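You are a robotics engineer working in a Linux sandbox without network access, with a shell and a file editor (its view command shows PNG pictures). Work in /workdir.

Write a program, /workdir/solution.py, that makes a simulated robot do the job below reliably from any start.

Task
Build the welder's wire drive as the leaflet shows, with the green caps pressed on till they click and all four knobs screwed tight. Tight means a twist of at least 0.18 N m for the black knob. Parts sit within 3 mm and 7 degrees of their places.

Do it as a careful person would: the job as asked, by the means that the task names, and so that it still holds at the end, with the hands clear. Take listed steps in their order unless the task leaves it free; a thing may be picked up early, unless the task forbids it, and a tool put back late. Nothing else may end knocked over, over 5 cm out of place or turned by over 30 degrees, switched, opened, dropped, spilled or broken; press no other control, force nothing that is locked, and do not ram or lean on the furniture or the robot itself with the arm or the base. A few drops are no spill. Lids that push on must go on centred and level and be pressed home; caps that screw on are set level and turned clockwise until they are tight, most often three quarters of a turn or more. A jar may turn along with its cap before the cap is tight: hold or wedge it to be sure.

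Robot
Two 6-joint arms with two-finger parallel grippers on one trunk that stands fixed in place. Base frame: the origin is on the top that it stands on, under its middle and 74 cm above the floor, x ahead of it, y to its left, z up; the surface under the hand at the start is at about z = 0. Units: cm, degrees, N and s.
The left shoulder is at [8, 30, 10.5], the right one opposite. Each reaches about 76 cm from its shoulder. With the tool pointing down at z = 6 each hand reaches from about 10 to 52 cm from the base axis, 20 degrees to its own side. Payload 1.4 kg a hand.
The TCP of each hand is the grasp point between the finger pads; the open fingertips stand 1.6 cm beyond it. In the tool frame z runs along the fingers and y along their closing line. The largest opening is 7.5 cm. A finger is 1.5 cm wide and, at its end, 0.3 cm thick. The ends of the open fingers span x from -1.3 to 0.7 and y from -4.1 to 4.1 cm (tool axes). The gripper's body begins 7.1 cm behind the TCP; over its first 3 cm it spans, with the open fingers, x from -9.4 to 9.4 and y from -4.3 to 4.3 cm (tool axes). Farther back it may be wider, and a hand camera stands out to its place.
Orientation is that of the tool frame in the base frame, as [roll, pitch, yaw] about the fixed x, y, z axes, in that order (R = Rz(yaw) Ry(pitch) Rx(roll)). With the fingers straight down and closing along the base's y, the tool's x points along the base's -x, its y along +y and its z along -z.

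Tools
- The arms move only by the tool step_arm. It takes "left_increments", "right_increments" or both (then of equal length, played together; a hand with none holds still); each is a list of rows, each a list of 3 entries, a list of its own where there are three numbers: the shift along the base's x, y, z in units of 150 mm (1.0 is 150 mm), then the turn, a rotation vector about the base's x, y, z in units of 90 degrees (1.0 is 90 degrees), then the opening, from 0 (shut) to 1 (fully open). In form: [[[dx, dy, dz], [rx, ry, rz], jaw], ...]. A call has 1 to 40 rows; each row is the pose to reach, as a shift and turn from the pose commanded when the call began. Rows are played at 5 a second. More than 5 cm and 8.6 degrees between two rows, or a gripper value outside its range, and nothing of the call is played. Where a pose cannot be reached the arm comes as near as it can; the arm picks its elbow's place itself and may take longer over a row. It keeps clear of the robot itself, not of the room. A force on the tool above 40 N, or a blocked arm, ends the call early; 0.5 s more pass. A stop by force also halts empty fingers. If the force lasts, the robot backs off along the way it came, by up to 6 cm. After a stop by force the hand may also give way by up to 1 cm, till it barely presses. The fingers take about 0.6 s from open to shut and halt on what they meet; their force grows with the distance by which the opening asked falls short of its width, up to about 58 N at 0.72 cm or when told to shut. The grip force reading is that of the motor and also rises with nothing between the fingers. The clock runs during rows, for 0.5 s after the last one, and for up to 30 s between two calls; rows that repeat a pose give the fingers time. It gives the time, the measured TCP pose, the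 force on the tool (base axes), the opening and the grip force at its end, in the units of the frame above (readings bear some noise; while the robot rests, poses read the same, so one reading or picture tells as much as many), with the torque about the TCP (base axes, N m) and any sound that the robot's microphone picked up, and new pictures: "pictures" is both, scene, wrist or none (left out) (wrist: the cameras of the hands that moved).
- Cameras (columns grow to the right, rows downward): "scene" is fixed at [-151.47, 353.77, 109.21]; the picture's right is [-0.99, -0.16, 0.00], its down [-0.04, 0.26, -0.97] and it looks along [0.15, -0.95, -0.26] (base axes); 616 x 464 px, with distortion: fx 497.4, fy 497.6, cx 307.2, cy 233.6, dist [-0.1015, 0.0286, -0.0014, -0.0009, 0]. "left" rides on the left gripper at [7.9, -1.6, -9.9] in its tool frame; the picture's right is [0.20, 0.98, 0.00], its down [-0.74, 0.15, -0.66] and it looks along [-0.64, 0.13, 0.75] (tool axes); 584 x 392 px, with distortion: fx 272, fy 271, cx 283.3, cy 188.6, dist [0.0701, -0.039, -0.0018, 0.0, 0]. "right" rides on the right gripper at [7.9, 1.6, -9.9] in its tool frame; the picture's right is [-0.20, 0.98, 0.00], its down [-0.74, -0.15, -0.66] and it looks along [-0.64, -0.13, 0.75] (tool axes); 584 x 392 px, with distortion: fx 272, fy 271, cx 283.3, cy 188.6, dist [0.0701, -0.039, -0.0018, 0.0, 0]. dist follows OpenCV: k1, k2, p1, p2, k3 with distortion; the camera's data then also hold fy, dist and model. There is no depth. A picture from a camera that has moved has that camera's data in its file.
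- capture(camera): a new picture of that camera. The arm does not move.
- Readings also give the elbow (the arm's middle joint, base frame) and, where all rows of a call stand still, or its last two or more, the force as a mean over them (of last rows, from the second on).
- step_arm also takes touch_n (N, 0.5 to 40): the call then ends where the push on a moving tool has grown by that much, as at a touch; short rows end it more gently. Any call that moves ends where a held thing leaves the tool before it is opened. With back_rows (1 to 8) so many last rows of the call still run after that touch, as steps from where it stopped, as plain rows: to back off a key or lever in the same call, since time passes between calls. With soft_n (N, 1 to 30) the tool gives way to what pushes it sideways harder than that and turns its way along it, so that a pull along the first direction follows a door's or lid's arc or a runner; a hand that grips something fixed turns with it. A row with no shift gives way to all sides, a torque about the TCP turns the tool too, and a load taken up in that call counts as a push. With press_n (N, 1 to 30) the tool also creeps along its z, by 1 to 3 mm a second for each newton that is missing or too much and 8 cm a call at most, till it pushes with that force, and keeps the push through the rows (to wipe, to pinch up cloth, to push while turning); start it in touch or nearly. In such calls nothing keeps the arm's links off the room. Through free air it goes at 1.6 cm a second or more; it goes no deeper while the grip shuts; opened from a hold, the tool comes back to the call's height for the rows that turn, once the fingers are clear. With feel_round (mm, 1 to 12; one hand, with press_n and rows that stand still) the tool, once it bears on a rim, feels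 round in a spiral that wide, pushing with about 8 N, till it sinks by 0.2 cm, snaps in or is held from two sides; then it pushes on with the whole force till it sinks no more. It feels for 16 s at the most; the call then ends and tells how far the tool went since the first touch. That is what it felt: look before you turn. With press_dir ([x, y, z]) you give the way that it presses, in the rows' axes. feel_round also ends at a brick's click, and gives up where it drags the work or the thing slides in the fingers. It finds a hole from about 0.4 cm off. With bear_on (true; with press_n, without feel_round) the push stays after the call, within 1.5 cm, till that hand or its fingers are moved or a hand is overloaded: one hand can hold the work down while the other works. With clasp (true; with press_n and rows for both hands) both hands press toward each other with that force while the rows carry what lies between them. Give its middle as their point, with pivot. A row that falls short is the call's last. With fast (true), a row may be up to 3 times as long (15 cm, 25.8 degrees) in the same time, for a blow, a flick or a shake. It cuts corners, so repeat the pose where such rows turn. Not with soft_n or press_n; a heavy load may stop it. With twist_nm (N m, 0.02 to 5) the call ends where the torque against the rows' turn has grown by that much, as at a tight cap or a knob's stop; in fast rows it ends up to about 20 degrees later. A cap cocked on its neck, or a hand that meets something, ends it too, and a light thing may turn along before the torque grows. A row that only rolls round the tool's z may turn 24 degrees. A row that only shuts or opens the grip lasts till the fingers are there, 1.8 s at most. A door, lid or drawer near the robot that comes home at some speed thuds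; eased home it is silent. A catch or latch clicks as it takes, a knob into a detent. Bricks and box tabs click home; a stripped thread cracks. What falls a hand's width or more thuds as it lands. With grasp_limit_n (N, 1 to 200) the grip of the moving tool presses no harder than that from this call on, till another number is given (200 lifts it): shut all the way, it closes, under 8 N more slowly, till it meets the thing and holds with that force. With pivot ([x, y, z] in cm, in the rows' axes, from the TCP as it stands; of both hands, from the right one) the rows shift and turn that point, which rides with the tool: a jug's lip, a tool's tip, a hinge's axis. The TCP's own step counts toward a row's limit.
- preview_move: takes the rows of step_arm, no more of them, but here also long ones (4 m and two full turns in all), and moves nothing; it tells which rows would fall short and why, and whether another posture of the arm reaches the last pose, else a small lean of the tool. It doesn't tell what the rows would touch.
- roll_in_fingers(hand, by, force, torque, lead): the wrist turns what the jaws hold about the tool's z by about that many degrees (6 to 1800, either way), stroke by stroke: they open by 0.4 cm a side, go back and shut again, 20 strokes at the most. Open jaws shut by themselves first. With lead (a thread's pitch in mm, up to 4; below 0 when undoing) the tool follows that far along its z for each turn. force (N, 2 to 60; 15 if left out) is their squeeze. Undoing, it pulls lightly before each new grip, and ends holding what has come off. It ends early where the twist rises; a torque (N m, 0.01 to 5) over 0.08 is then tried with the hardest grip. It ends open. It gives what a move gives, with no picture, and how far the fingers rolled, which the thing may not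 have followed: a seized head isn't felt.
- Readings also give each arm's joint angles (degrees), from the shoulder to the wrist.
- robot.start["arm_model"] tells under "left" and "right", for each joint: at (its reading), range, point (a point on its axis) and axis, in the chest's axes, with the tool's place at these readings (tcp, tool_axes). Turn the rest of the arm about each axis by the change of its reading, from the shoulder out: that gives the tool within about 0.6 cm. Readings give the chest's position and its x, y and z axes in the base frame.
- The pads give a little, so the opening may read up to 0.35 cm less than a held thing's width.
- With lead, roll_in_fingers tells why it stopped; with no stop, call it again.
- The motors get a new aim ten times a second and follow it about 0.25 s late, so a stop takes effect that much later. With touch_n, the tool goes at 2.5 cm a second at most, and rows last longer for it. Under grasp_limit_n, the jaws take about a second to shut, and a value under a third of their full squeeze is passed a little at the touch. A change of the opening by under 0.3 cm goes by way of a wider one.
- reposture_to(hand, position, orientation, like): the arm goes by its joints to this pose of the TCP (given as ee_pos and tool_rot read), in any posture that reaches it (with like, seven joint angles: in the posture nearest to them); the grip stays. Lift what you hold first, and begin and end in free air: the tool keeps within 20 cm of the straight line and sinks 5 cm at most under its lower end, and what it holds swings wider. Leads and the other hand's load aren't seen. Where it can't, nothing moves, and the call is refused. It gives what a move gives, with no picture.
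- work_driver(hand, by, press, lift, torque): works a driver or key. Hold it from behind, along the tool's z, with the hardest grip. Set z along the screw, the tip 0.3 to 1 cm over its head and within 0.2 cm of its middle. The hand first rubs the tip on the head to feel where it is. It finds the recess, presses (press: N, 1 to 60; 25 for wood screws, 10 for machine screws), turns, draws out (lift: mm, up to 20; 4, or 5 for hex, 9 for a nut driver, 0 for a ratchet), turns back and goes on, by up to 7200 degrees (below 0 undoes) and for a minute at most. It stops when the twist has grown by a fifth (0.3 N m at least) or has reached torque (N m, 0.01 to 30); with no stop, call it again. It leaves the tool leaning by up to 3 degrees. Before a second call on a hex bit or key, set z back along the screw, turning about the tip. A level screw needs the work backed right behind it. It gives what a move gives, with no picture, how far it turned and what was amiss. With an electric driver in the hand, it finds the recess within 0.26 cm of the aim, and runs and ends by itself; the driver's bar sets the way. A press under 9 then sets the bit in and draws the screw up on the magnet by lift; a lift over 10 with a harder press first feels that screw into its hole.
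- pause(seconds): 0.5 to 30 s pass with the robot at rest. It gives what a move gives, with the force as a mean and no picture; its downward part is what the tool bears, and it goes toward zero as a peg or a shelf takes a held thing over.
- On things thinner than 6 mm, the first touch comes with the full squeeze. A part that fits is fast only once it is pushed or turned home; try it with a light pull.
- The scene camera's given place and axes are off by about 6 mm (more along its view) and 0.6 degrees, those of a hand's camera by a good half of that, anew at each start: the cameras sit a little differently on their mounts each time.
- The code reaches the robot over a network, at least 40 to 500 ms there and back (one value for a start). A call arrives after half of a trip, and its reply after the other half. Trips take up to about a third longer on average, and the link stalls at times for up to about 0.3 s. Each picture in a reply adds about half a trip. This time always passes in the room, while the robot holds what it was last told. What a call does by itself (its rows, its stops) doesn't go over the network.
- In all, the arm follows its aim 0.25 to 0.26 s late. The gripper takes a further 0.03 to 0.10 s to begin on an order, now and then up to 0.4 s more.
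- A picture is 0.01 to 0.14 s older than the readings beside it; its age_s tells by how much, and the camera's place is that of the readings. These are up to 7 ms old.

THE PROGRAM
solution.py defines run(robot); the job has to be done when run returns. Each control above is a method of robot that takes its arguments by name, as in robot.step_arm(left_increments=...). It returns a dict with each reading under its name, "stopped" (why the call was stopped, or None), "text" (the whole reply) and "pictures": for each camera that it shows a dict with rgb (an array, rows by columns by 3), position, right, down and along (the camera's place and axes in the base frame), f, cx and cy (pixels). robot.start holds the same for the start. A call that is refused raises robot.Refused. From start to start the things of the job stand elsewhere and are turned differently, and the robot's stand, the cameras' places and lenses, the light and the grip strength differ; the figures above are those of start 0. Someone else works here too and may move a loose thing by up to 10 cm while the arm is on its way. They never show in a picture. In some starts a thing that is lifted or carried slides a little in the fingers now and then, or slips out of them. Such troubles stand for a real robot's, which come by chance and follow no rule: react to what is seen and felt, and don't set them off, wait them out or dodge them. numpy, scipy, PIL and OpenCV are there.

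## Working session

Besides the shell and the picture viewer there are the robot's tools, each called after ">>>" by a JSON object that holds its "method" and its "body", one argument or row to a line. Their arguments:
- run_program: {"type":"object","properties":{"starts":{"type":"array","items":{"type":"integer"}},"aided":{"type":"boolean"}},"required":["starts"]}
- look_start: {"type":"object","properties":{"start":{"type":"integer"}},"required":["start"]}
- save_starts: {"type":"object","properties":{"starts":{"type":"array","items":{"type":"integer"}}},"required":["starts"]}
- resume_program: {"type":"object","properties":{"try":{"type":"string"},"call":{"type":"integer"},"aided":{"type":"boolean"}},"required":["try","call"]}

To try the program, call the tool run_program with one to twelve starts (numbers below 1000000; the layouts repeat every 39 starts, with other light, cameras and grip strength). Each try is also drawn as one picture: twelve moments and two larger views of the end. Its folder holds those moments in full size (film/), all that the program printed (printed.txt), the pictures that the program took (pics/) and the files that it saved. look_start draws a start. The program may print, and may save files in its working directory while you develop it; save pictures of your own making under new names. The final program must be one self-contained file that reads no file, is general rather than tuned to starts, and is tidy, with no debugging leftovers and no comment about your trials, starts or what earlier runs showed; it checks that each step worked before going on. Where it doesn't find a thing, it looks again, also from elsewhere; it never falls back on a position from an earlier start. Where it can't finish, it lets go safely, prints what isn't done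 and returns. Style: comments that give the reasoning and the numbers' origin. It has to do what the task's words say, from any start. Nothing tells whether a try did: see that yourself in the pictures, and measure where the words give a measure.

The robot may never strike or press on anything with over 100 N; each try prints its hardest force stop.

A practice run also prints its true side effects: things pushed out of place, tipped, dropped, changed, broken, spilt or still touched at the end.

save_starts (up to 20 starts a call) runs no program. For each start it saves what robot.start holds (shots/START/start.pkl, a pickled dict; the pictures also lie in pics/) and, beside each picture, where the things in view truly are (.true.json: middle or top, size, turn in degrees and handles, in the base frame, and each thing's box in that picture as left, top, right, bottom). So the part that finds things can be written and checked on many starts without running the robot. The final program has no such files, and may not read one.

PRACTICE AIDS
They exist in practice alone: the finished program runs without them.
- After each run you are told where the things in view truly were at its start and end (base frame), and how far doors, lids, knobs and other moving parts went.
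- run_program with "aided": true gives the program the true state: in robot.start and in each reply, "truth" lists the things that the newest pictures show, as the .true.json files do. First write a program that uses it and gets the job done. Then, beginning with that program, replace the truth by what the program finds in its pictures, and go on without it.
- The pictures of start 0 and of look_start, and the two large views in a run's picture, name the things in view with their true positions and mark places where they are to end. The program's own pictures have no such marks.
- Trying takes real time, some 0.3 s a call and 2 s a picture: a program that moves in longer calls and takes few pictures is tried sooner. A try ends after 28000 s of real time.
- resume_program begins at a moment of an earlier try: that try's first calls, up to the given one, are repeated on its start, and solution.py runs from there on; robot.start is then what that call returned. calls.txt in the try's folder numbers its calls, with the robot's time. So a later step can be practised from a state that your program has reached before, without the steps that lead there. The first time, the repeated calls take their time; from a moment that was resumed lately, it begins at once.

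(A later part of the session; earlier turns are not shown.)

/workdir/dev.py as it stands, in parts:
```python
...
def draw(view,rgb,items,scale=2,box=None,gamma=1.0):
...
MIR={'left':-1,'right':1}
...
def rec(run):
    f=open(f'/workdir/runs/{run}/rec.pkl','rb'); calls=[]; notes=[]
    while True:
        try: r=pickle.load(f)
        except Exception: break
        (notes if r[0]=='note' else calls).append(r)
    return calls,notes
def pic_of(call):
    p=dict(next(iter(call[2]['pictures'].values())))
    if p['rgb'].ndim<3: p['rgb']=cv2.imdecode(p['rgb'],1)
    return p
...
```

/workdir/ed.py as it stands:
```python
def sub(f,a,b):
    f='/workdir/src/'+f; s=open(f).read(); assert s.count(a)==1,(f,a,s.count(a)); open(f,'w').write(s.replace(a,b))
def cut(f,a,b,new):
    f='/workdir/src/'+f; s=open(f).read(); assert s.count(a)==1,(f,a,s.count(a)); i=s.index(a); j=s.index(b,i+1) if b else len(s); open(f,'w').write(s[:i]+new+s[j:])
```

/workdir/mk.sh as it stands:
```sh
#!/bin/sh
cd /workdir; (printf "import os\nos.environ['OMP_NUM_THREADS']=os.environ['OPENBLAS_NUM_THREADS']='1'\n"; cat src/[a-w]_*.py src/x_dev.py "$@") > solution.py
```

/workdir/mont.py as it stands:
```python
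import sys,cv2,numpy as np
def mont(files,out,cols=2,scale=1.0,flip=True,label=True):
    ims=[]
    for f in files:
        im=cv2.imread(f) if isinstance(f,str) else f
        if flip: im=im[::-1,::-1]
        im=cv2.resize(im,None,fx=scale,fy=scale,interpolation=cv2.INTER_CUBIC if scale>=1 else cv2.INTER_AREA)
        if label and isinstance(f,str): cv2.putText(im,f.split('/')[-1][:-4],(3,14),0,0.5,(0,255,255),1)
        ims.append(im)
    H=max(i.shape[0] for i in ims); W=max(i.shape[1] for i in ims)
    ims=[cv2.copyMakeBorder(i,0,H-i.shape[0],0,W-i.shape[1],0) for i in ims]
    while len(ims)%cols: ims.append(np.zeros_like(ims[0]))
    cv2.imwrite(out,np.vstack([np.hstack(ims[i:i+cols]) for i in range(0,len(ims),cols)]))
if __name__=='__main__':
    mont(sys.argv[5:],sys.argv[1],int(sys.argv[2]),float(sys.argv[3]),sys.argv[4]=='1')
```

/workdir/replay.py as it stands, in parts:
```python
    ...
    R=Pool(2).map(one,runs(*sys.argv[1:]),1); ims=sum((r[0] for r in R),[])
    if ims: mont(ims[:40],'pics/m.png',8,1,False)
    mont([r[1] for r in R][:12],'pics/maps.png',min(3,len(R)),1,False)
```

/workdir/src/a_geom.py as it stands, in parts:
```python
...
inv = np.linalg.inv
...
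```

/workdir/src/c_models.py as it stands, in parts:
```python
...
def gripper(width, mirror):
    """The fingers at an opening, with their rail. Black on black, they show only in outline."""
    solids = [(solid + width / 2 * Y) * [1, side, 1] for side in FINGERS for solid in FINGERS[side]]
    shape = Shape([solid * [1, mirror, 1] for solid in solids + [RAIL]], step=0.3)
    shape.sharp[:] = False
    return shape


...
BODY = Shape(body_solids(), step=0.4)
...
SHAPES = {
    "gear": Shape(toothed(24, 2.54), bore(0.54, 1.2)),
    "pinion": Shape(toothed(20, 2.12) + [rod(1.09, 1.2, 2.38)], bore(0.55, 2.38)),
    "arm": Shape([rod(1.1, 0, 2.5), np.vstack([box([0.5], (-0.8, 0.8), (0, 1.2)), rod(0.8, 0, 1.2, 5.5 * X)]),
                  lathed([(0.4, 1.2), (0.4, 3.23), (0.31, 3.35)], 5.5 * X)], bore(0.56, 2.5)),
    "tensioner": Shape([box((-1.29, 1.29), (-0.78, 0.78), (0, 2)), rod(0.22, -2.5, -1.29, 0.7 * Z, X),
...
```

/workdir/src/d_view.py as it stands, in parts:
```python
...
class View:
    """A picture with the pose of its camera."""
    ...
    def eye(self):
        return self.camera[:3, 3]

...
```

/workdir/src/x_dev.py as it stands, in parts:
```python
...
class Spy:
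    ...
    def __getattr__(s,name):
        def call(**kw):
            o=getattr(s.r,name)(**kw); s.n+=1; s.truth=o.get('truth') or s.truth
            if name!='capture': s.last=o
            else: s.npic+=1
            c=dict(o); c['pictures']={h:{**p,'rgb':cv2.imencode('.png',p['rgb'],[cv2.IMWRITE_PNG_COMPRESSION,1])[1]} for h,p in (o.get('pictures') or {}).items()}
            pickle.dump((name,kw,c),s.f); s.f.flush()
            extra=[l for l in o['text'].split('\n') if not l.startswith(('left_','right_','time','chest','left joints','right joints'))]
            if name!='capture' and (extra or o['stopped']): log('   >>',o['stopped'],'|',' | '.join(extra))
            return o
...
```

>>> {"method": "run_program", "body": {
  "starts": [0,2],
  "aided": true
}}

```text
start 0: the program ran to its end; ended at 513 s after 241 calls; force stops 1, the hardest at 40 N; side effects: none; picture: runs/012_start0/film.png
truly, at the start (base frame, cm): blue pressure arm middle [8.9, 44.4, 1.7], turned -110.0 degrees; yellow wire guide middle [40.8, 56.1, 1.4], turned 104.0 degrees; blue pressure arm middle [44.6, -23.5, 1.7], turned 12.0 degrees; brass pinion middle [29.0, 51.7, 1.9], turned -30.0 degrees; black knob middle [49.2, 55.6, 0.9], turned -47.0 degrees; drive parts board middle [34.5, 40.0, 0.5], turned -90.0 degrees; red tape gun middle [50.9, -35.0, 2.9], turned 0.0 degrees; wire drive body middle [33.5, 15.0, 4.9], turned -90.0 degrees; drive parts board middle [33.8, -9.3, 0.5], turned -91.0 degrees; leaflet middle [62.9, 9.6, 13.3], turned -91.0 degrees; contact tip box middle [53.5, 70.0, 1.4], turned -90.0 degrees; fixture plate middle [33.5, 15.0, -27.0], turned -90.0 degrees
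truly, at the end (base frame, cm): blue pressure arm middle [9.0, 44.4, 1.7], turned -111.0 degrees; white drive gear middle [9.3, 45.0, 2.7], turned -146.0 degrees; red tensioner middle [11.2, 55.5, 0.8], turned -165.0 degrees; drive parts board middle [34.5, 40.0, 0.5], turned -90.0 degrees; orange spatter blanket middle [24.5, 88.9, 2.3], its own corners [[22.6, 90.0, 0.1], [19.7, 75.6, 2.7], [24.0, 87.9, 6.7], [31.9, 104.5, 0.6]], 24% lying open; contact tip box middle [53.5, 70.0, 1.4], turned -90.0 degrees; wire drive body middle [33.5, 15.0, 4.9], turned -90.0 degrees; red tape gun middle [50.9, -35.0, 2.9], turned 0.0 degrees
truly, parts that move: brown carton left bottom flap turns from 90 (shut) to 0 (open) degrees: 0 at the start, 0 to 0 on the way, 0 at the end; brown carton back bottom flap turns from 90 (shut) to 0 (open) degrees: 0 at the start, 0 to 0 on the way, 0 at the end
EXC

start 2: the program ran to its end; ended at 737 s after 342 calls; force stops 1, the hardest at 40 N; side effects: none; picture: runs/012_start2/film.png
truly, at the start (base frame, cm): white drive gear middle [17.4, -11.5, 0.6], turned -53.0 degrees; grooved steel roller middle [49.2, 6.4, 0.6], turned 134.0 degrees; blue pressure arm middle [47.9, -14.9, 2.6], turned -70.0 degrees; yellow wire guide middle [39.7, -12.3, 2.3], turned -14.0 degrees; white drive gear middle [17.1, -28.2, 0.6], turned -51.0 degrees; grooved steel roller middle [51.7, -71.3, 0.6], turned 163.0 degrees; yellow wire guide middle [48.6, -46.4, 0.6], turned -19.0 degrees; brass pinion middle [48.1, -5.9, 2.1], turned -36.0 degrees; black knob middle [48.6, -26.2, 0.9], turned -103.0 degrees; wire drive body middle [33.5, -35.0, 4.9], turned -90.0 degrees; contact tip box middle [53.5, 20.0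, 1.4], turned -90.0 degrees; orange spatter blanket middle [24.5, 38.9, 2.3], its own corners [[22.6, 40.0, 0.1], [19.7, 25.6, 2.7], [24.0, 37.9, 6.7], [31.9, 54.5, 0.6]], 24% lying open; leaflet middle [62.5, -35.0, 13.3], turned -90.0 degrees; drive parts board middle [34.5, -10.0, 0.5], turned -90.0 degrees; gas nozzle box middle [61.5, 20.0, 1.8], turned -90.0 degrees; blanket weight middle [32.4, 58.5, 2.3], turned -90.0 degrees
truly, at the end (base frame, cm): white drive gear middle [29.3, -31.5, 6.8], turned 1.0 degrees; blue pressure arm middle [34.2, -29.0, 7.9], turned -123.0 degrees; red tensioner middle [36.7, -38.6, 7.4], turned -91.0 degrees; yellow wire guide middle [31.2, -27.4, 7.6], turned -90.0 degrees; white drive gear middle [17.1, -28.2, 0.6], turned -51.0 degrees; grooved steel roller middle [51.7, -71.3, 0.6], turned 163.0 degrees; blue pressure arm middle [34.3, -41.1, 7.9], turned 124.0 degrees; red tensioner middle [36.8, -31.4, 7.2], turned -90.0 degrees; black pressure roller middle [9.9, -42.6, 0.6], turned -114.0 degrees; yellow wire guide middle [31.2, -42.6, 7.6], turned 89.0 degrees; brass pinion middle [26.8, -35.0, 7.4], turned -87.0 degrees; orange middle guide middle [31.2, -35.0, 7.6], turned -88.0 degrees; green axle cap middle [23.5, -14.6, 1.6], turned 105.0 degrees; black knob middle [48.6, -26.2, 0.9], turned -103.0 degrees; black knob middle [16.6, -2.5, 0.9], turned -142.0 degrees; green axle cap middle [34.3, -72.0, 0.7], turned -58.0 degrees
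truly, parts that move: brown carton back wall turns from 90 (shut) to 0 (open) degrees: 178 at the start, 178 to 178 on the way, 178 at the end; brown carton left bottom flap turns from 90 (shut) to 0 (open) degrees: 0 at the start, 0 to 0 on the way, 0 at the end; brown carton back bottom flap turns from 90 (shut) to 0 (open) degrees: 0 at the start, 0 to 0 on the way, 0 at the end
```

```bash
cd /workdir; grep -v 'None | stops so far: [0-9]*, the hardest at [0-9]* N$' runs/012_start2/log.txt | cut -c1-330 | head -120; echo; grep -v 'None | stops so far: [0-9]*, the hardest at [0-9]* N$' runs/012_start0/log.txt | cut -c1-300 | head -70
```

```text
69 188s c22    >> None | right hand out of reach, approached as far as the arm can: row 16 (row 16: joint 6 at its end (1 is at the shoulder); short by 0.9 cm and 3.0 degrees)
101 289s c29 ['right'] ['steel', 'roller', 'knob'] 17 48
101 289s c29 STATE 289.4
103 294s c29 approach pinion [47.75 -5.88  2.57] 0 right cost 3.5 lean 7 score 12.4 [0.36 0.72] False 
108 299s c29   at grasp [-0.04  0.03  0.09]
111 302s c29   hold w 2.11 sup 0.58 [ 0.05 -0.01 -0.11] [ 0.43  0.87 -0.28]
111 302s c29 fit_in cost 0.7 lean 7 [-30. -20. 130.  67.  86. 102.]
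113 306s c29   hold w 2.11 sup 0.59 [ 0.01  0.01 -0.01] [0.69 0.23 0.27]
113 306s c30   body sup 0.54 [-0.13  0.11 -0.07] [-0.7   0.18  0.07]
113 306s c30   part [-0.13 -0.1   3.36] tilt 1.3 TRUE [-0.07  0.02 -0.2 ] tilt 0 yaw -81.0
115 308s c30   above [ 0.01 -0.02  2.72]
116 327s c30    >> None | the right tool went since the first touch: [0.07, 0.03, -0.03]
116 327s c30   felt [0.12 0.04 0.11] [-3.3, -0.1, 10.5]
117 327s c30   hold w 2.11 sup 0.56 [-0.02 -0.01  0.01] [-0.13  0.31  1.39]
117 327s c30   body sup 0.53 [ 0.03  0.05 -0.04] [-0.01  0.12  0.06]
117 327s c30   part [0.07 0.03 0.1 ] tilt 0.4 TRUE [-0.05 -0.04 -0.14] tilt 1 yaw -83.0
120 330s c30   body sup 0.52 [-0.05 -0.01 -0.02] [-0.21  0.15 -0.03]
120 330s c30   RESULT pinion TRUE [ 0.01  0.   -0.04] tilt 0 yaw -87.0
120 330s c30 STATE 329.5
121 336s c31    >> None | right hand out of reach, approached as far as the arm can: row 23 (row 23: the arm would meet the robot's body; short by 0.3 cm and 8.0 degrees)
121 336s c31 TROUBLE the right arm was stopped on its way: None
123 338s c32 approach gear [ 17.46 -12.76   0.7 ] 0 right cost 3.4 lean 0 score 14.2 [0.27 1.21] False TRUE [ 0.02 -0.14 -0.1 ] tilt 0 yaw -53.0
126 342s c32   at grasp [ 0.08  0.   -0.04]
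129 345s c32   hold w 4.56 sup 0.72 [-0.17 -0.01 -0.03] [-0.13  0.33  0.53]
129 345s c32 fit_in cost 1.5 lean 0 [  7.  -4. 119.  64.  92. -57.]
131 348s c32   hold w 4.56 sup 0.66 [-0.02 -0.    0.03] [-0.14 -0.01  0.  ]
131 348s c32   body sup 0.56 [ 0.05  0.04 -0.09] [-0.2   0.09 -0.11]
131 348s c32   part [-0.22 -0.01  4.77] tilt 0.2 TRUE [ 0.01  0.01 -0.12] tilt 0 yaw 1.0
136 353s c32   above [0.06 0.03 4.13]
137 372s c32    >> None | the right tool went since the first touch: [0.01, -0.06, 0.03]
137 372s c32   felt [-0.01 -0.17  0.08] [1.5, 3.2, 10.0]
138 372s c32   hold w 4.56 sup 0.47 [ 0.02 -0.   -0.05] [ 0.27 -0.57 -0.06]
138 372s c32   body sup 0.51 [ 0.09 -0.07 -0.07] [ 0.32 -0.33 -0.2 ]
138 372s c32   part [-0.03 -0.08  0.15] tilt 1.6 TRUE [ 0.03 -0.02 -0.1 ] tilt 2 yaw 1.0
141 376s c32   body sup 0.53 [-0.01 -0.06  0.01] [ 0.28 -0.06 -0.04]
141 376s c33   RESULT gear TRUE [-0.01 -0.1  -0.05] tilt 0 yaw 1.0
141 376s c33 STATE 375.5
142 379s c33    >> stopped in row 10 (right hand): the arm was blocked (arm near the robot's body); the commanded pose is now the measured one | stops so far: 1 | stopped in row 10 (right hand): the arm was blocked (arm near the robot's body); the commanded pose is now the measured one
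142 379s c33 TROUBLE the right arm was stopped on its way: stopped in row 10 (right hand): the arm was blocked (arm near the robot's body); the commanded pose is now the measured one
143 381s c34    >> None | right hand out of reach, approached as far as the arm can: row 2 (row 2: the arm would meet the robot's body; short by 0.6 cm and 1.0 degrees) | stops so far: 1
143 381s c34 TROUBLE the right arm was stopped on its way: None
144 382s c34    >> None | right hand out of reach, approached as far as the arm can: row 2 (row 2: the arm would meet the robot's body; short by 0.7 cm and 2.0 degrees) | stops so far: 1
144 382s c34 TROUBLE the right arm was stopped on its way: None
145 384s c35    >> None | right hand out of reach, approached as far as the arm can: row 2 (row 2: the arm would meet the robot's body; short by 0.4 cm and 1.0 degrees) | stops so far: 1
145 384s c35 TROUBLE the right arm was stopped on its way: None
146 386s c36    >> None | right hand out of reach, approached as far as the arm can: row 2 (row 2: the arm would meet the robot's body; short by 0.5 cm and 1.0 degrees) | stops so far: 1
146 386s c36 TROUBLE the right arm was stopped on its way: None
147 387s c36    >> None | right hand out of reach, approached as far as the arm can: row 2 (row 2: the arm would meet the robot's body; short by 0.5 cm and 1.0 degrees) | stops so far: 1
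147 387s c36 TROUBLE the right arm was stopped on its way: None
147 387s c36 STATE 387.1
148 391s c36    >> None | stops so far: 1
149 391s c37 approach arm [ 48.07 -15.05   2.78] 0 right cost 3.2 lean 1 score 10.4 [0.35 1.95] False TRUE [ 0.02 -0.06 -0.18] tilt 0 yaw -70.0
150 393s c37    >> None | stops so far: 1
151 394s c37    >> None | stops so far: 1
152 395s c37    >> None | stops so far: 1
153 396s c37    >> None | stops so far: 1
154 396s c37    >> None | stops so far: 1
155 397s c37    >> None | stops so far: 1
155 397s c37   at grasp [0.06 0.02 0.04]
156 398s c37    >> None | stops so far: 1
157 400s c37    >> None | stops so far: 1
158 400s c37   hold w 2.11 sup 0.63 [0.05 0.02 0.2 ] [0.04 0.18 1.03]
158 400s c37 fit_in cost 0.8 lean 0 [ 14.  12. 100.  67.  92. -47.]
159 403s c37    >> None | stops so far: 1
160 403s c37   hold w 2.11 sup 0.62 [ 0.    0.01 -0.01] [-0.05 -0.09 -0.1 ]
160 403s c37   body sup 0.66 [-0.02 -0.07  0.05] [-0.07 -0.12 -0.1 ]
160 403s c38   part [-0.14 -0.2   4.67] tilt 0.5 TRUE [-0.04 -0.03  0.01] tilt 1 yaw -122.0
161 404s c38    >> None | stops so far: 1
162 405s c38    >> None | stops so far: 1
162 405s c38   above [-0.05  0.01  4.11]
163 410s c38    >> stopped in row 3 (right hand): it sank and bears again, or is held from two sides; the commanded pose is now the measured one | the right tool went since the first touch: [0.1, 0.07, -2.43] | stops so far: 1 | stopped in row 3 (right hand): it sank and bears again, or is held from two sides; the commanded pose
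163 410s c38   felt [ 0.04  0.07 -0.1 ] [0.3, -0.5, -0.2]
164 410s c38   hold w 2.11 sup 0.56 [-0.   -0.   -0.02] [-0.28  0.73  0.27]
164 410s c38   body sup 0.59 [0.03 0.04 0.02] [-0.39 -0.29 -0.14]
164 410s c38   part [ 0.04  0.01 -0.11] tilt 0.7 TRUE [-0.08  0.    0.07] tilt 0 yaw -124.0
165 412s c38    >> None | stops so far: 1
166 413s c38    >> None | stops so far: 1
167 413s c38   body sup 0.61 [-0.07 -0.06  0.07] [ 0.06  0.33 -0.05]
167 413s c38   RESULT arm TRUE [-0.09 -0.03 -0.02] tilt 0 yaw -124.0
167 413s c38 STATE 413.3
168 420s c38    >> None | stops so far: 1
169 420s c39 approach arm [ 34.88 -68.05   2.78] 0 right cost 4.3 lean 9 score 11.8 [0.48 0.66] False TRUE [ 0.15  0.19 -0.18] tilt 0 yaw -6.0
170 422s c39    >> None | stops so far: 1
171 423s c39    >> None | stops so far: 1
172 424s c39    >> None | stops so far: 1
173 425s c39    >> None | stops so far: 1
174 426s c39    >> None | stops so far: 1
175 426s c39    >> None | stops so far: 1
175 426s c39   at grasp [ 0.03  0.06 -0.12]
176 428s c39    >> None | stops so far: 1
177 429s c39    >> None | stops so far: 1
178 429s c39   hold w 2.11 sup 0.63 [ 0.01 -0.03  0.16] [-0.66 -1.08 -1.35]
178 429s c39 fit_in cost 0.6 lean 6 [-21.  14.  96.  63.  91. -26.]
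179 435s c39    >> None | stops so far: 1
180 435s c39   hold w 2.11 sup 0.61 [-0.02  0.02  0.03] [ 0.61  0.77 -0.02]
180 435s c39   body sup 0.68 [0.04 0.07 0.13] [-0.1   0.39  0.22]
180 435s c39   part [0.05 0.28 4.55] tilt 0.8 TRUE [-0.06 -0.1   0.15] tilt 2 yaw 123.0
181 436s c39    >> None | stops so far: 1
182 436s c39    >> None | stops so far: 1
182 436s c39   above [0.01 0.03 4.19]
183 443s c39    >> stopped in row 3 (right hand): it sank and bears again, or is held from two sides; the commanded pose is now the measured one | the right tool went since the first touch: [0.17, -0.04, -2.44] | stops so far: 1 | stopped in row 3 (right hand): it sank and bears again, or is held from two sides; the commanded po
183 443s c39   felt [ 0.07 -0.14 -0.19] [-0.3, 0.2, -1.0]
184 443s c39   hold w 2.07 sup 0.58 [ 0.   -0.01 -0.02] [ 0.09  0.21 -0.19]
184 443s c39   body sup 0.62 [-0.   -0.1   0.06] [0.18 0.14 0.02]
184 443s c39   part [-0.05 -0.08 -0.12] tilt 0.3 TRUE [-0.07 -0.07  0.11] tilt 1 yaw 124.0
185 444s c39    >> None | stops so far: 1
186 446s c39    >> None | stops so far: 1
187 446s c39   body sup 0.60 [-0.03 -0.09  0.09] [ 0.02  0.15 -0.03]
187 446s c39   RESULT arm TRUE [ 0.01 -0.07 -0.02] tilt 0 yaw 124.0
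187 446s c40 STATE 445.7
188 452s c40    >> None | stops so far: 1
189 452s c40 approach tensioner [25.84  6.2   1.08] 0 right cost 4.0 lean 1 score 8.4 [0.48 1.44] False TRUE [ 0.11 -0.26 -0.08] tilt 0 yaw 72.0
190 454s c40    >> None | stops so far: 1
191 455s c40    >> None | stops so far: 1
192 456s c40    >> None | stops so far: 1
192 456s c40   at grasp [-0.    0.06 -0.01]
193 457s c40    >> None | stops so far: 1
194 459s c40    >> None | stops so far: 1
195 459s c40   hold w 1.53 sup 0.56 [ 0.28 -0.01 -0.29] [0.05 0.99 0.28]
195 459s c40 TROUBLE the tensioner cannot be put in as it is held

87 222s c22 ['left', 'right'] [] 20 37
87 222s c22 STATE 222.0
89 229s c23 approach pinion [30.1  50.17  2.21] 0 left cost 3.4 lean 10 score 13.2 [0.12 0.54] False TRUE [ 0.05  0.1  -0.31] tilt 24 yaw -30.0
94 235s c23   at grasp [0.07 0.03 0.09]
97 238s c23   hold w 2.11 sup 0.58 [ 0.08  0.   -0.07] [0.01 0.82 0.12]
97 238s c23 fit_in cost 1.1 lean 16 [ 35.  -9. 119.  53.  88.   4.]
99 243s c24   hold w 2.11 sup 0.55 [-0. -0.  0.] [ 0.11 -0.39  0.1 ]
99 243s c24   body sup 0.54 [-0.01  0.    0.02] [-0.04 -0.22  0.08]
99 243s c24   part [-0.32  0.07  3.46] tilt 0.6 TRUE [ 0.03 -0.06 -0.1 ] tilt 1 yaw -141.0
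104 248s c24   above [-0.04  0.04  2.69]
105 267s c24    >> None | the left tool went since the first touch: [-0.09, 0.04, 0.09]
105 267s c24   felt [-0.16  0.14  0.11] [2.0, -1.5, 8.4]
106 267s c24   hold w 2.09 sup 0.52 [ 0.05 -0.   -0.03] [-0.89  2.59 -2.83]
106 267s c24   body sup 0.53 [-0.    0.06 -0.08] [-0.16 -0.02 -0.24]
106 267s c24   part [-0.03 -0.01  0.24] tilt 3.1 TRUE [ 0.1  -0.02 -0.17] tilt 4 yaw -138.0
109 270s c24   body sup 0.53 [-0.03 -0.05  0.03] [-0.05 -0.22 -0.18]
109 270s c24   RESULT pinion TRUE [-0.09  0.1  -0.04] tilt 0 yaw -142.0
109 270s c24 STATE 269.8
111 273s c25 approach gear [8.83 9.41 0.77] 0 left cost 3.4 lean 0 score 14.5 [0.15 0.63] False TRUE [-0.05 -0.   -0.17] tilt 0 yaw -82.0
115 277s c25   at grasp [ 0.01 -0.08  0.02]
118 280s c25   hold w 4.43 sup 0.65 [-0.08  0.01 -0.04] [0.13 0.27 0.32]
118 280s c25 fit_in cost 1.6 lean 0 [ 34.   0. 115.  64.  86. -71.]
120 284s c25   hold w 4.43 sup 0.63 [-0.  0.  0.] [-0.18 -0.08 -0.06]
120 284s c25   body sup 0.54 [-0.02 -0.05  0.02] [ 0.13  0.2  -0.1 ]
120 284s c25   part [-0.33  0.09  4.7 ] tilt 0.5 TRUE [ 0.03  0.01 -0.05] tilt 0 yaw -120.0
125 288s c25   above [-0.12  0.07  4.01]
126 293s c25    >> stopped in row 3 (left hand): it sank and bears again, or is held from two sides; the commanded pose is now the measured one | the left tool went since the first touch: [0.11, -0.02, -2.42] | stopped in row 3 (left hand): it sank and bears again, or is held from two sides; the com
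126 293s c25   felt [-0.02  0.1   0.03] [0.3, 0.4, -0.6]
127 293s c25   hold w 4.43 sup 0.57 [ 0.01  0.   -0.01] [-0.2  -0.2  -0.03]
127 293s c25   body sup 0.50 [0.05 0.02 0.02] [0.05 0.12 0.14]
127 293s c26   part [-0.06  0.04  0.04] tilt 0.6 TRUE [-0.04 -0.04 -0.09] tilt 0 yaw -121.0
130 296s c26   body sup 0.51 [0.   0.06 0.02] [ 0.14  0.2  -0.03]
130 296s c26   RESULT gear TRUE [-0.11  0.   -0.05] tilt 0 yaw -120.0
130 296s c26 STATE 295.6
132 299s c27 approach gear [41.86 -4.83  1.61] 0 left cost 4.5 lean 0 score 12.9 [0.11 0.37] False TRUE [ 0.04  0.03 -0.11] tilt 0 yaw -4.0
138 306s c27   at grasp [-0.04 -0.04 -0.  ]
141 308s c27   hold w 4.55 sup 0.62 [ 0.1   0.01 -0.12] [-0.3   0.35 -0.03]
141 308s c27 fit_in cost 2.6 lean 0 [ 45.  11. 103.  66.  86. -61.]
143 312s c27   hold w 4.55 sup 0.61 [ 0.  0. -0.] [-0.19 -0.03  0.01]
143 312s c27   body sup 0.58 [ 0.03 -0.02  0.01] [0.   0.15 0.  ]
143 312s c27   part [-0.28 -0.05  4.93] tilt 0.4 TRUE [ 0.07  0.05 -0.08] tilt 0 yaw 45.0
148 316s c27   above [0.03 0.03 4.07]
149 336s c27    >> None | the left tool went since the first touch: [-0.06, -0.06, 0.03]
149 336s c27   felt [-0.09 -0.24 -0.01] [1.3, 0.6, 10.4]
150 336s c27   hold w 4.55 sup 0.50 [ 0.02 -0.01 -0.04] [0.26 0.9  0.1 ]
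150 336s c27   body sup 0.56 [-0.07 -0.2  -0.04] [-0.29  0.32 -0.25]
150 336s c27   part [ 0.01 -0.    0.08] tilt 1.9 TRUE [-0.01  0.02 -0.03] tilt 2 yaw 45.0
153 339s c28   body sup 0.52 [-0.07 -0.01  0.07] [ 0.08  0.26 -0.08]
153 339s c28   RESULT gear TRUE [-0.01  0.   -0.05] tilt 0 yaw 45.0
153 339s c28 STATE 338.6
155 346s c28 approach arm [10.05 43.46  1.75] 0 left cost 2.9 lean 1 score 0.3 [0.71 1.75] False TRUE [-0.14 -0.07 -0.05] tilt 0 yaw -110.0
161 352s c29    >> stopped in row 2 (left hand): the force on the tool passed its limit at 40 N (the readings are from after the stop); the commanded pose is now the measured one | stops so far: 1, the hardest at 40 N | stopped in row 2 (left hand): the force on the tool passed its limit at 40 N (th
161 352s c29 TROUBLE the hand was stopped over the arm
164 360s c29 approach arm [ 44.27 -25.32   1.59] 0 right cost 5.3 lean 9 score 10.7 [0.26 1.11] True TRUE [-0.11  0.07  0.11] tilt 0 yaw 12.0
166 363s c29   at grasp [ 0.08  0.09 -0.01]
169 367s c30   hold w 2.11 sup 0.58 [-0.27 -0.14 -0.12] [ 0.35 -0.76  1.8 ]
176 378s c36 TROUBLE no way to take the arm
176 378s c43 TROUBLE no way to take the arm
179 400s c43 TROUBLE the arm is not where it was
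181 407s c44 approach arm [16.24  4.06  1.53] 0 left cost 2.9 lean 1 score 9.8 [0.37 1.56] False TRUE [-0.07 -0.01  0.17] tilt 0 yaw 90.0
185 411s c44   at grasp [-0.   -0.08 -0.  ]
188 414s c44   hold w 2.11 sup 0.50 [ 0.06  0.04 -0.09] [ 0.07  0.28 -0.02]
188 414s c44 fit_in cost 0.8 lean 0 [  4.  12. 101.  67.  87.  61.]
190 420s c44   hold w 2.11 sup 0.58 [-0.   -0.01 -0.01] [-0.28  0.03  0.05]
190 420s c44   body sup 0.57 [ 0.06  0.01 -0.06] [0.07 0.2  0.36]
190 420s c44   part [ 0.06 -0.23  4.82] tilt 0.4 TRUE [ 0.05 -0.01 -0.03] tilt 1 yaw -123.0
195 425s c44   above [-0.03  0.    3.98]
196 445s c44    >> None | the left tool went since the first touch: [-0.09, 0.01, -0.06] | stops so far: 1, the hardest at 40 N
196 445s c44   felt [ 0.01  0.21 -0.25] [1.3, -1.4, 6.6]
197 445s c44   hold w 2.11 sup 0.54 [-0.02  0.04 -0.16] [-0.19  1.7   0.9 ]
```

```bash
cd /workdir && python - <<'E'
from ed import *
sub('x_dev.py',"'left joints','right joints'))]","'left joints','right joints','stops so far','stopped in row'))]")
E
f(){ grep -v 'None | stops so far: [0-9]*\(, the hardest at [0-9]* N\)\?$' $1 | cut -c1-200; }; f runs/012_start2/log.txt | awk '$1>195' | grep -v '  body\|at grasp'; echo; f runs/012_start0/log.txt | awk '$1>197 || $1!~/^[0-9]/' | grep -v '  body\|at grasp'
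```

```text
199 468s c41 approach tensioner [ 43.15 -74.65   1.5 ] 0 right cost 9.4 lean 31 score 9.9 [0.53 1.67] True TRUE [-0.06  0.3  -0.5 ] tilt 0 yaw 74.0
208 478s c41   hold w 1.53 sup 0.68 [-0.05  0.02 -0.3 ] [ 1.97  0.67 -0.78]
216 493s c42 approach tensioner [ 15.98 -56.     1.05] 0 right cost 3.9 lean 1 score 10.8 [0.18 1.51] False TRUE [-0.03  0.12 -0.05] tilt 0 yaw 87.0
222 500s c42   hold w 1.50 sup 0.61 [-0.11 -0.02 -0.06] [ 1.07 -0.45  0.66]
222 500s c42 fit_in cost 2.1 lean 1 [-2. 17. 94. 68. 91. -5.]
224 507s c42   hold w 1.50 sup 0.62 [-0.03 -0.02  0.2 ] [ 0.74 -0.26 -0.61]
224 507s c43   part [-0.06 -0.17  1.39] tilt 0.8 TRUE [0.02 0.06 0.04] tilt 2 yaw -90.0
226 509s c43   above [-0.05 -0.02  0.99]
227 527s c43    >> None | the right tool went since the first touch: [-0.07, -0.12, 0.0] | stops so far: 1
227 527s c43   felt [ 0.04 -0.12 -0.19] [1.6, -0.6, 9.4]
228 527s c43   hold w 1.50 sup 0.54 [-0.13 -0.03  0.13] [-0.   -0.77 -0.24]
228 527s c43   part [ 0.28 -0.09 -0.21] tilt 4.1 TRUE [-0.17  0.01  0.22] tilt 3 yaw -90.0
230 531s c43    >> stopped in row 4 (right hand): the held thing left the tool; the commanded pose is now the measured one | stops so far: 1 | stopped in row 4 (right hand): the held thing left the to
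231 531s c43   RESULT tensioner TRUE [ 0.05  0.   -0.07] tilt 0 yaw -90.0
231 531s c43 STATE 530.7
233 537s c44 approach tensioner [25.87  6.1   0.97] 0 right cost 4.4 lean 1 score 9.3 [4.27 1.05] False TRUE [ 0.09 -0.25  0.03] tilt 0 yaw 72.0
235 540s c44 approach tensioner [25.95  6.06  1.09] 0 right cost 4.0 lean 1 score 8.7 [0.15 0.27] False TRUE [ 0.01 -0.21 -0.09] tilt 0 yaw 72.0
243 548s c45   hold w 1.53 sup 0.58 [ 0.12 -0.01 -0.36] [-0.17  1.38  0.63]
243 548s c45 TROUBLE the tensioner cannot be put in as it is held
247 552s c45 approach tensioner [25.9   5.92  1.08] 0 right cost 4.4 lean 1 score 9.3 [4.15 1.18] False TRUE [ 0.06 -0.17 -0.08] tilt 0 yaw 71.0
249 554s c46 approach tensioner [26.    5.97  1.15] 0 right cost 4.0 lean 1 score 8.9 [0.12 0.42] False TRUE [-0.04 -0.22 -0.15] tilt 0 yaw 71.0
257 563s c46   hold w 1.50 sup 0.58 [ 0.06 -0.01 -0.2 ] [-0.09  0.9   0.15]
257 563s c46 fit_in cost 7.2 lean 1 [-13.  18.  93.  67.  92. -16.]
259 569s c46   hold w 1.50 sup 0.58 [-0.05 -0.02  0.12] [ 1.31 -2.36 -0.42]
259 569s c46   part [0.11 0.07 1.55] tilt 3.2 TRUE [-0.02 -0.    0.07] tilt 1 yaw -89.0
263 573s c46   above [-0.01 -0.01  0.99]
264 591s c47    >> None | the right tool went since the first touch: [0.07, -0.03, -0.1] | stops so far: 1
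264 591s c47   felt [ 0.   -0.1   0.05] [2.9, 1.4, 12.6]
265 591s c47   hold w 1.50 sup 0.57 [-0.   -0.01  0.01] [0.83 0.99 0.46]
265 591s c47   part [-0.09 -0.05  0.22] tilt 2.7 TRUE [-0.01  0.04  0.03] tilt 5 yaw -91.0
266 592s c47    >> stopped in row 1 (right hand): the force on the tool passed its limit at 40 N (the readings are from after the stop); the commanded pose is now the measured one | stops so far: 2, t
267 593s c47    >> stopped in row 4 (right hand): the held thing left the tool; the commanded pose is now the measured one | stops so far: 2, the hardest at 40 N | stopped in row 4 (right hand): the h
268 593s c47   RESULT tensioner TRUE [-0.05  0.    0.13] tilt 10 yaw -91.0
268 593s c47 STATE 593.1
270 597s c47 approach yellow [ 39.89 -12.79   2.48] 0 right cost 3.3 lean 1 score 7.2 [0.13 0.47] False TRUE [-0.09 -0.03 -0.18] tilt 0 yaw -14.0
277 604s c48   hold w 1.12 sup 0.55 [ 0.09  0.01 -0.27] [ 0.2 -1.9  0.7]
277 604s c48 fit_in cost 3.2 lean 2 [ -3.  -4. 118.  66.  90.  83.]
279 608s c48   hold w 1.12 sup 0.58 [ 0.02  0.01 -0.01] [-0.06  0.28 -0.45]
279 608s c48   part [0.1  0.1  2.06] tilt 0.5 TRUE [-0.01 -0.03 -0.24] tilt 2 yaw -89.0
283 611s c48   above [0.   0.04 1.16]
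284 629s c48    >> None | the right tool went since the first touch: [-0.06, 0.11, 0.0] | stops so far: 2, the hardest at 40 N
284 629s c48   felt [-0.13  0.34  0.13] [-2.9, -4.3, 10.4]
285 629s c48   hold w 1.12 sup 0.56 [ 0.18  0.01 -0.11] [-0.08  2.9   0.68]
285 629s c48   part [-0.39  0.08  0.33] tilt 4.4 TRUE [ 0.   -0.26 -0.29] tilt 4 yaw -90.0
287 632s c48    >> stopped in row 4 (right hand): the held thing left the tool; the commanded pose is now the measured one | stops so far: 2, the hardest at 40 N | stopped in row 4 (right hand): the h
288 632s c48   RESULT yellow TRUE [-0.01  0.07  0.02] tilt 0 yaw -90.0
288 632s c48 STATE 632.0
290 636s c49 approach yellow [ 49.98 -46.82   0.88] 2 right cost 16.5 lean 31 score 5.0 [0.35 0.76] True TRUE [ 0.05  0.26 -0.28] tilt 90 yaw -19.0
296 642s c49   hold w 3.88 sup 0.64 [-0.12  0.04  0.18] [ 0.94  1.29 -1.77]
303 658s c50 approach yellow [  8.91 -61.29   1.43] 0 right cost 3.5 lean 1 score 9.1 [ 1.38 13.61] False TRUE [ 0.14 -0.07 -0.03] tilt 0 yaw 134.0
305 661s c50 approach yellow [  8.86 -61.25   1.75] 0 right cost 3.2 lean 1 score 8.5 [0.32 1.18] False TRUE [ 0.19 -0.11 -0.35] tilt 0 yaw 134.0
312 668s c50   hold w 1.12 sup 0.61 [-0.13  0.02  0.1 ] [ 0.38 -1.36  0.55]
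312 668s c50 fit_in cost 0.8 lean 1 [-34.   8. 105.  68.  91.  52.]
314 671s c50   hold w 1.12 sup 0.59 [-0.01 -0.   -0.01] [-0.83 -0.19 -1.71]
314 671s c51   part [-0.21  0.01  1.76] tilt 0.8 TRUE [ 0.03 -0.07 -0.14] tilt 2 yaw 90.0
319 676s c51   above [ 0.03 -0.06  1.17]
320 694s c51    >> None | the right tool went since the first touch: [-0.04, -0.15, 0.04] | stops so far: 2, the hardest at 40 N
320 694s c51   felt [-0.06 -0.4   0.09] [1.3, 0.1, 10.8]
321 694s c51   hold w 1.12 sup 0.54 [-0.06 -0.01  0.05] [-0.43 -0.82  0.44]
321 694s c51   part [-0.08 -0.08  0.12] tilt 2.3 TRUE [-0.05 -0.06 -0.11] tilt 4 yaw 89.0
324 696s c51   RESULT yellow TRUE [-0.01 -0.08  0.02] tilt 0 yaw 89.0
324 696s c51 STATE 696.1
326 700s c52 approach orange [ 12.87 -72.58   1.53] 0 right cost 3.5 lean 1 score 9.7 [0.56 0.26] False TRUE [ 0.02 -0.03 -0.13] tilt 0 yaw 76.0
333 707s c52   hold w 1.12 sup 0.65 [ 0.05 -0.   -0.18] [ 0.02 -1.23  1.06]
333 707s c52 fit_in cost 2.0 lean 1 [  1.  -5. 118.  66.  93. -93.]
335 714s c52   hold w 1.12 sup 0.55 [ 0.03  0.01 -0.05] [-0.11 -1.05  0.02]
335 714s c52   part [-0.07  0.09  2.2 ] tilt 1.5 TRUE [-0.02  0.11 -0.28] tilt 1 yaw -89.0
337 716s c52   above [0.06 0.04 1.22]
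338 734s c52    >> None | the right tool went since the first touch: [-0.08, -0.12, -0.01] | stops so far: 2, the hardest at 40 N
338 734s c52   felt [-0.11 -0.24  0.2 ] [1.3, 2.2, 9.5]
339 734s c52   hold w 1.12 sup 0.48 [ 0.03  0.01 -0.07] [-0.77 -0.79  0.19]
339 734s c52   part [-0.09  0.03  0.31] tilt 2.3 TRUE [ 0.05  0.13 -0.29] tilt 3 yaw -89.0
342 737s c52   RESULT orange TRUE [-0.01  0.    0.02] tilt 0 yaw -88.0

200 447s c45   RESULT arm TRUE [ 0.01  0.07 -0.02] tilt 0 yaw -121.0
200 447s c45 STATE 447.4
202 451s c45 TROUBLE the arm is not where it was
204 454s c47 TROUBLE the arm is not where it was
206 457s c48 TROUBLE the arm is not where it was
208 460s c49 TROUBLE the arm is not where it was
210 463s c50 TROUBLE the arm is not where it was
212 465s c52 TROUBLE the arm is not where it was
212 465s c52 STATE 465.3
214 473s c53 approach tensioner [49.97 -1.29  1.16] 0 left cost 8.8 lean 24 score 5.5 [0.57 3.47] True TRUE [-0.1   0.23 -0.16] tilt 0 yaw -170.0
221 481s c53   hold w 1.51 sup 0.47 [-0.14  0.02 -0.44] [-0.3   1.75 -0.28]
229 497s c54 TROUBLE the tensioner is not where it was
231 501s c55 approach tensioner [18.08 53.94  1.09] 0 left cost 3.9 lean 1 score 7.5 [0.18 1.89] False TRUE [-0.25  0.08 -0.09] tilt 0 yaw 1.0
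237 509s c55   hold w 1.51 sup 0.54 [-0.05  0.02 -0.26] [-0.24  0.37 -0.24]
237 509s c55 TROUBLE the tensioner cannot be put in as it is held
241 513s c57 TROUBLE the tensioner is not where it was
241 513s c57 Traceback (most recent call last):
  File "solution.py", line 1707, in run
    part=min((p for p in s.bench.loose if p.kind==seat.kind),key=lambda p:norm(p.middle-seat.pose(s.bench.body)[:3,3])+30*p.failures)
ValueError: min() iterable argument is empty
```

```bash
cd /workdir && cat > see.py <<'E'
"""see.py run n1 n2 ... : pictures (nearest at/after call n) with overlays; z suffix zooms on the fingertips"""
from dev import *
run=sys.argv[1]; calls,notes=rec(run); ims=[]; zoom=False
for a in sys.argv[2:]:
    if a=='z': zoom=True; continue
    ns=range(int(a.split('-')[0]),int(a.split('-')[-1])+1) if '-' in a else [next(i for i in range(int(a),len(calls)) if calls[i][0]=='capture')]
    for n in ns:
        if n>=len(calls) or calls[n][0]!='capture': continue
        p=pic_of(calls[n]); N={t:d for _,t,d in notes if isinstance(d,dict) and d.get('n')==n}; items=[]; cam=np.eye(4)
        if 'sight' in N:
            d=N['sight']; cam=d['camera']; B=[(SHAPES[k],T,-.03) for k,T in d['built']]+[(gripper(round(d['w'],1),MIR[d['h']]),cam@inv(d['mount']),0)]
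            if d['held'] is not None: items.append((SHAPES[d['seat'][0]],d['held'],B[-1:],(255,0,255))); B.append((SHAPES[d['seat'][0]],d['held'],0))
            else: items.append((SHAPES[d['seat'][0]],d['seat'][1],B,(0,255,255)))
            items.append((BODY,d['body'],B,(0,255,0)))
        elif 'notice' in N:
            d=N['notice']; cam=d['camera']; items=[(SHAPES[x[0]],x[1],[],(255,0,255)) for x in d['loose']]+[(SHAPES[x[0]],x[1],[],(0,255,255)) for x in d['built']]
        elif 'hold' in N:
            d=N['hold']; cam=d['mount']; items=[(SHAPES[d['kind']],d['T'],[(gripper(round(d['w'],1),MIR[d['h']]),np.eye(4),0)],(255,0,255))]
        if os.environ.get('RAW'): items=[]
        im=draw(View(p,cam),p['rgb'],items,2 if zoom else 1,(170,50,400,270) if zoom else None,.8); cv2.putText(im,str(n),(3,16),0,.6,(0,255,255),2); ims.append(im)
if os.path.exists('pics/m.png'): os.remove('pics/m.png')
mont(ims,'pics/m.png',min(4 if zoom else 3,len(ims)),1,False)
E
python see.py 012_start0 155 179 ; cp runs/012_start0/map.png pics/map0.png
```

```text
(no output)
```

View /workdir/pics/m.png

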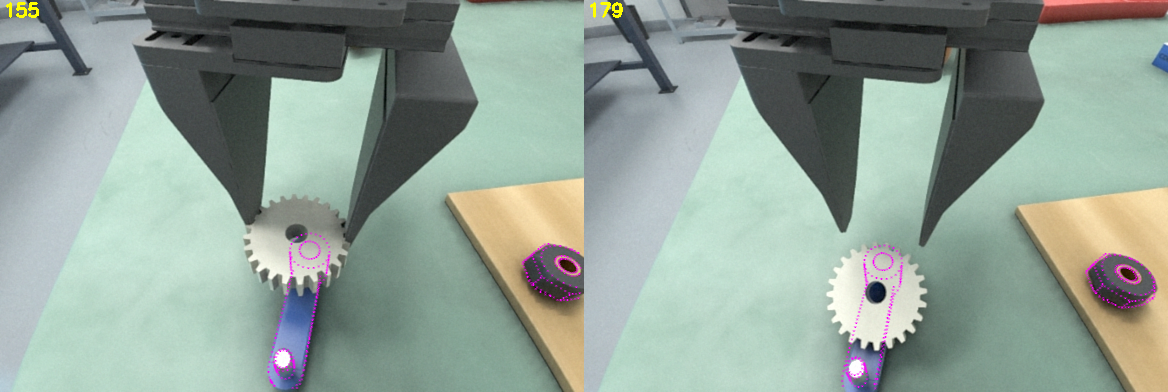

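```bash
cd /workdir && cat > calls.py <<'E'
from dev import *
calls,notes=rec(sys.argv[1])
for a in sys.argv[2:]:
  for n in range(int(a.split('-')[0]),int(a.split('-')[-1])+1):
    name,kw,o=calls[n]
    if name=='capture': print(n,'capture'); continue
    h='left' if 'left_increments' in kw or kw.get('hand')=='left' else 'right'; R=kw.get(h+'_increments')
    print(n,name[:4],h[0],f"t{o['time']:.1f}",(f"{len(R)} rows {np.array(R[-1][0])*15} {(np.array(R[-1][1])*90).round(1)} j{R[-1][2]*7.5:.2f}" if R else ''),{k:v for k,v in kw.items() if 'incre' not in k} or '','->',np.array(o[h+'_ee_pos']),np.array(o[h+'_tool_rot']),'w',o[h+'_width'],o[h+'_finger_force'],'F',o[h+'_wrist_force'],o[h+'_torque'],(o['stopped'] or '')[:90])
  print()
E
python calls.py 012_start0 148-155; python calls.py 012_start2 120-121 141-142 227-231 262-269; python see.py 012_start0 150 153 229; cp pics/m.png pics/a.png;  python see.py 012_start2 z 195 224 228 231 243 259 265 268
```

```text
148 step l t316.0 1 rows [-0.02  0.02  0.08] [-0.1  0.  -0.1] j0.00  -> [28.99 10.96 11.81] [-177.8    3.7   74.6] w 4.55 38.0 F [-1.9, 2.3, -1.6] [-0.05, -0.04, -0.02] 
149 step l t335.8 3 rows [0. 0. 0.] [0. 0. 0.] j0.00 {'press_n': 8, 'feel_round': 5, 'press_dir': [0, 0, -1]} -> [28.83 10.66  7.72] [-178.2    3.1   74.7] w 4.55 38.4 F [1.3, 0.6, 10.4] [-0.11, 0.15, -0.05] 
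150 capture
151 step l t337.4 1 rows [0. 0. 0.] [0. 0. 0.] j5.25  -> [28.87 10.51  7.66] [-178.5    3.4   74.5] w 5.27 1.6 F [-0.6, 1.0, 10.6] [-0.04, 0.13, 0.06] 
152 step l t338.6 3 rows [-0.16  0.11  2.21] [0.9 0.2 0.1] j5.25  -> [28.9  10.27  8.25] [-178.2    2.7   74.6] w 5.26 0.0 F [-0.5, 1.4, -0.6] [-0.03, -0.06, 0.0] 
153 capture
154 step l t345.6 29 rows [-19.26  37.75  -1.96] [  3.1   4.3 175.6] j3.70  -> [ 9.48 47.88  6.25] [-178.6   -0.4 -110.1] w 4.54 34.3 F [0.2, 0.4, -0.5] [-0.03, -0.01, -0.03] 
155 capture

120 capture
121 step r t335.5 37 rows [-9.14  8.29 -3.86] [   1.9   -6.3 -124.7] j6.40  -> [ 17.33 -27.05   8.53] [-177.8    5.6 -173.9] w 6.43 0.1 F [-0.3, -0.2, 0.1] [0.02, -0.01, -0.04] 

141 capture
142 step r t379.0 11 rows [-11.55   4.04  -3.22] [ 0.4  1.  22.9] j6.40  -> [ 19.55 -27.83   7.93] [-175.1    1.5  -96.8] w 6.36 0.1 F [-0.8, -0.1, 1.2] [0.0, 0.01, -0.04] stopped in row 10 (right hand): the arm was blocked (arm near the robot's body); the comma

227 step r t527.3 3 rows [0. 0. 0.] [0. 0. 0.] j0.00 {'press_n': 8, 'feel_round': 5, 'press_dir': [0, 0, -1]} -> [ 36.38 -31.63   8.46] [ 179.6    2.9 -177. ] w 1.5 35.0 F [1.6, -0.6, 9.4] [0.04, 0.02, 0.06] 
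228 capture
229 step r t528.9 1 rows [0. 0. 0.] [0. 0. 0.] j2.20  -> [ 36.19 -31.59   7.81] [ 179.6    1.8 -176.9] w 2.31 10.2 F [1.5, -0.6, 6.3] [0.03, 0.03, 0.04] 
230 step r t530.7 4 rows [ 0.16 -0.15  2.77] [ 0.4 -0.8  0. ] j2.20  -> [ 36.08 -31.78   9.13] [ 179.4    0.4 -177.1] w 2.86 0.0 F [-2.3, -0.5, -2.1] [-0.01, -0.03, 0.01] stopped in row 4 (right hand): the held thing left the tool; the commanded pose is now the
231 capture

262 step r t572.0 1 rows [-0.11  0.01 -0.09] [0.1 0.2 0.1] j0.00  -> [ 36.55 -38.91   9.45] [-178.4   -1.5 -177.7] w 1.5 35.1 F [0.6, 0.6, 0.7] [-0.01, 0.02, 0.0] 
263 step r t572.8 1 rows [-0.04  0.06 -0.03] [0.2 0.1 0.2] j0.00  -> [ 36.5  -38.86   9.44] [-178.7   -1.6 -177.6] w 1.5 35.0 F [-1.8, -0.1, -0.3] [-0.01, -0.02, -0.04] 
264 step r t590.6 3 rows [0. 0. 0.] [0. 0. 0.] j0.00 {'press_n': 8, 'feel_round': 5, 'press_dir': [0, 0, -1]} -> [ 36.5  -38.95   8.5 ] [-178.6   -2.9 -177.7] w 1.5 34.5 F [2.9, 1.4, 12.6] [-0.04, 0.33, -0.05] 
265 capture
266 step r t591.8 1 rows [0. 0. 0.] [0. 0. 0.] j2.20  -> [ 36.74 -38.96   7.88] [-178.5   -3.6 -177.7] w 2.58 0.0 F [-3.2, 1.5, 1.2] [0.02, -0.03, 0.03] stopped in row 1 (right hand): the force on the tool passed its limit at 40 N (the reading
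267 step r t593.1 4 rows [-0.22  0.01  3.12] [ 0.1 -0.7 -0. ] j2.20  -> [ 36.84 -38.87   9.29] [-178.7   -3.1 -177.5] w 2.21 0.0 F [-4.9, 0.8, -2.2] [-0.02, -0.05, 0.02] stopped in row 4 (right hand): the held thing left the tool; the commanded pose is now the
268 capture
269 step r t596.7 12 rows [ 2.34 27.12 -1.03] [  0.   -5.  -14.2] j2.70  -> [ 39.06 -11.94   8.3 ] [-179.3    1.8  168.1] w 2.69 0.0 F [3.3, 2.1, 0.1] [0.03, 0.0, -0.03] 
```

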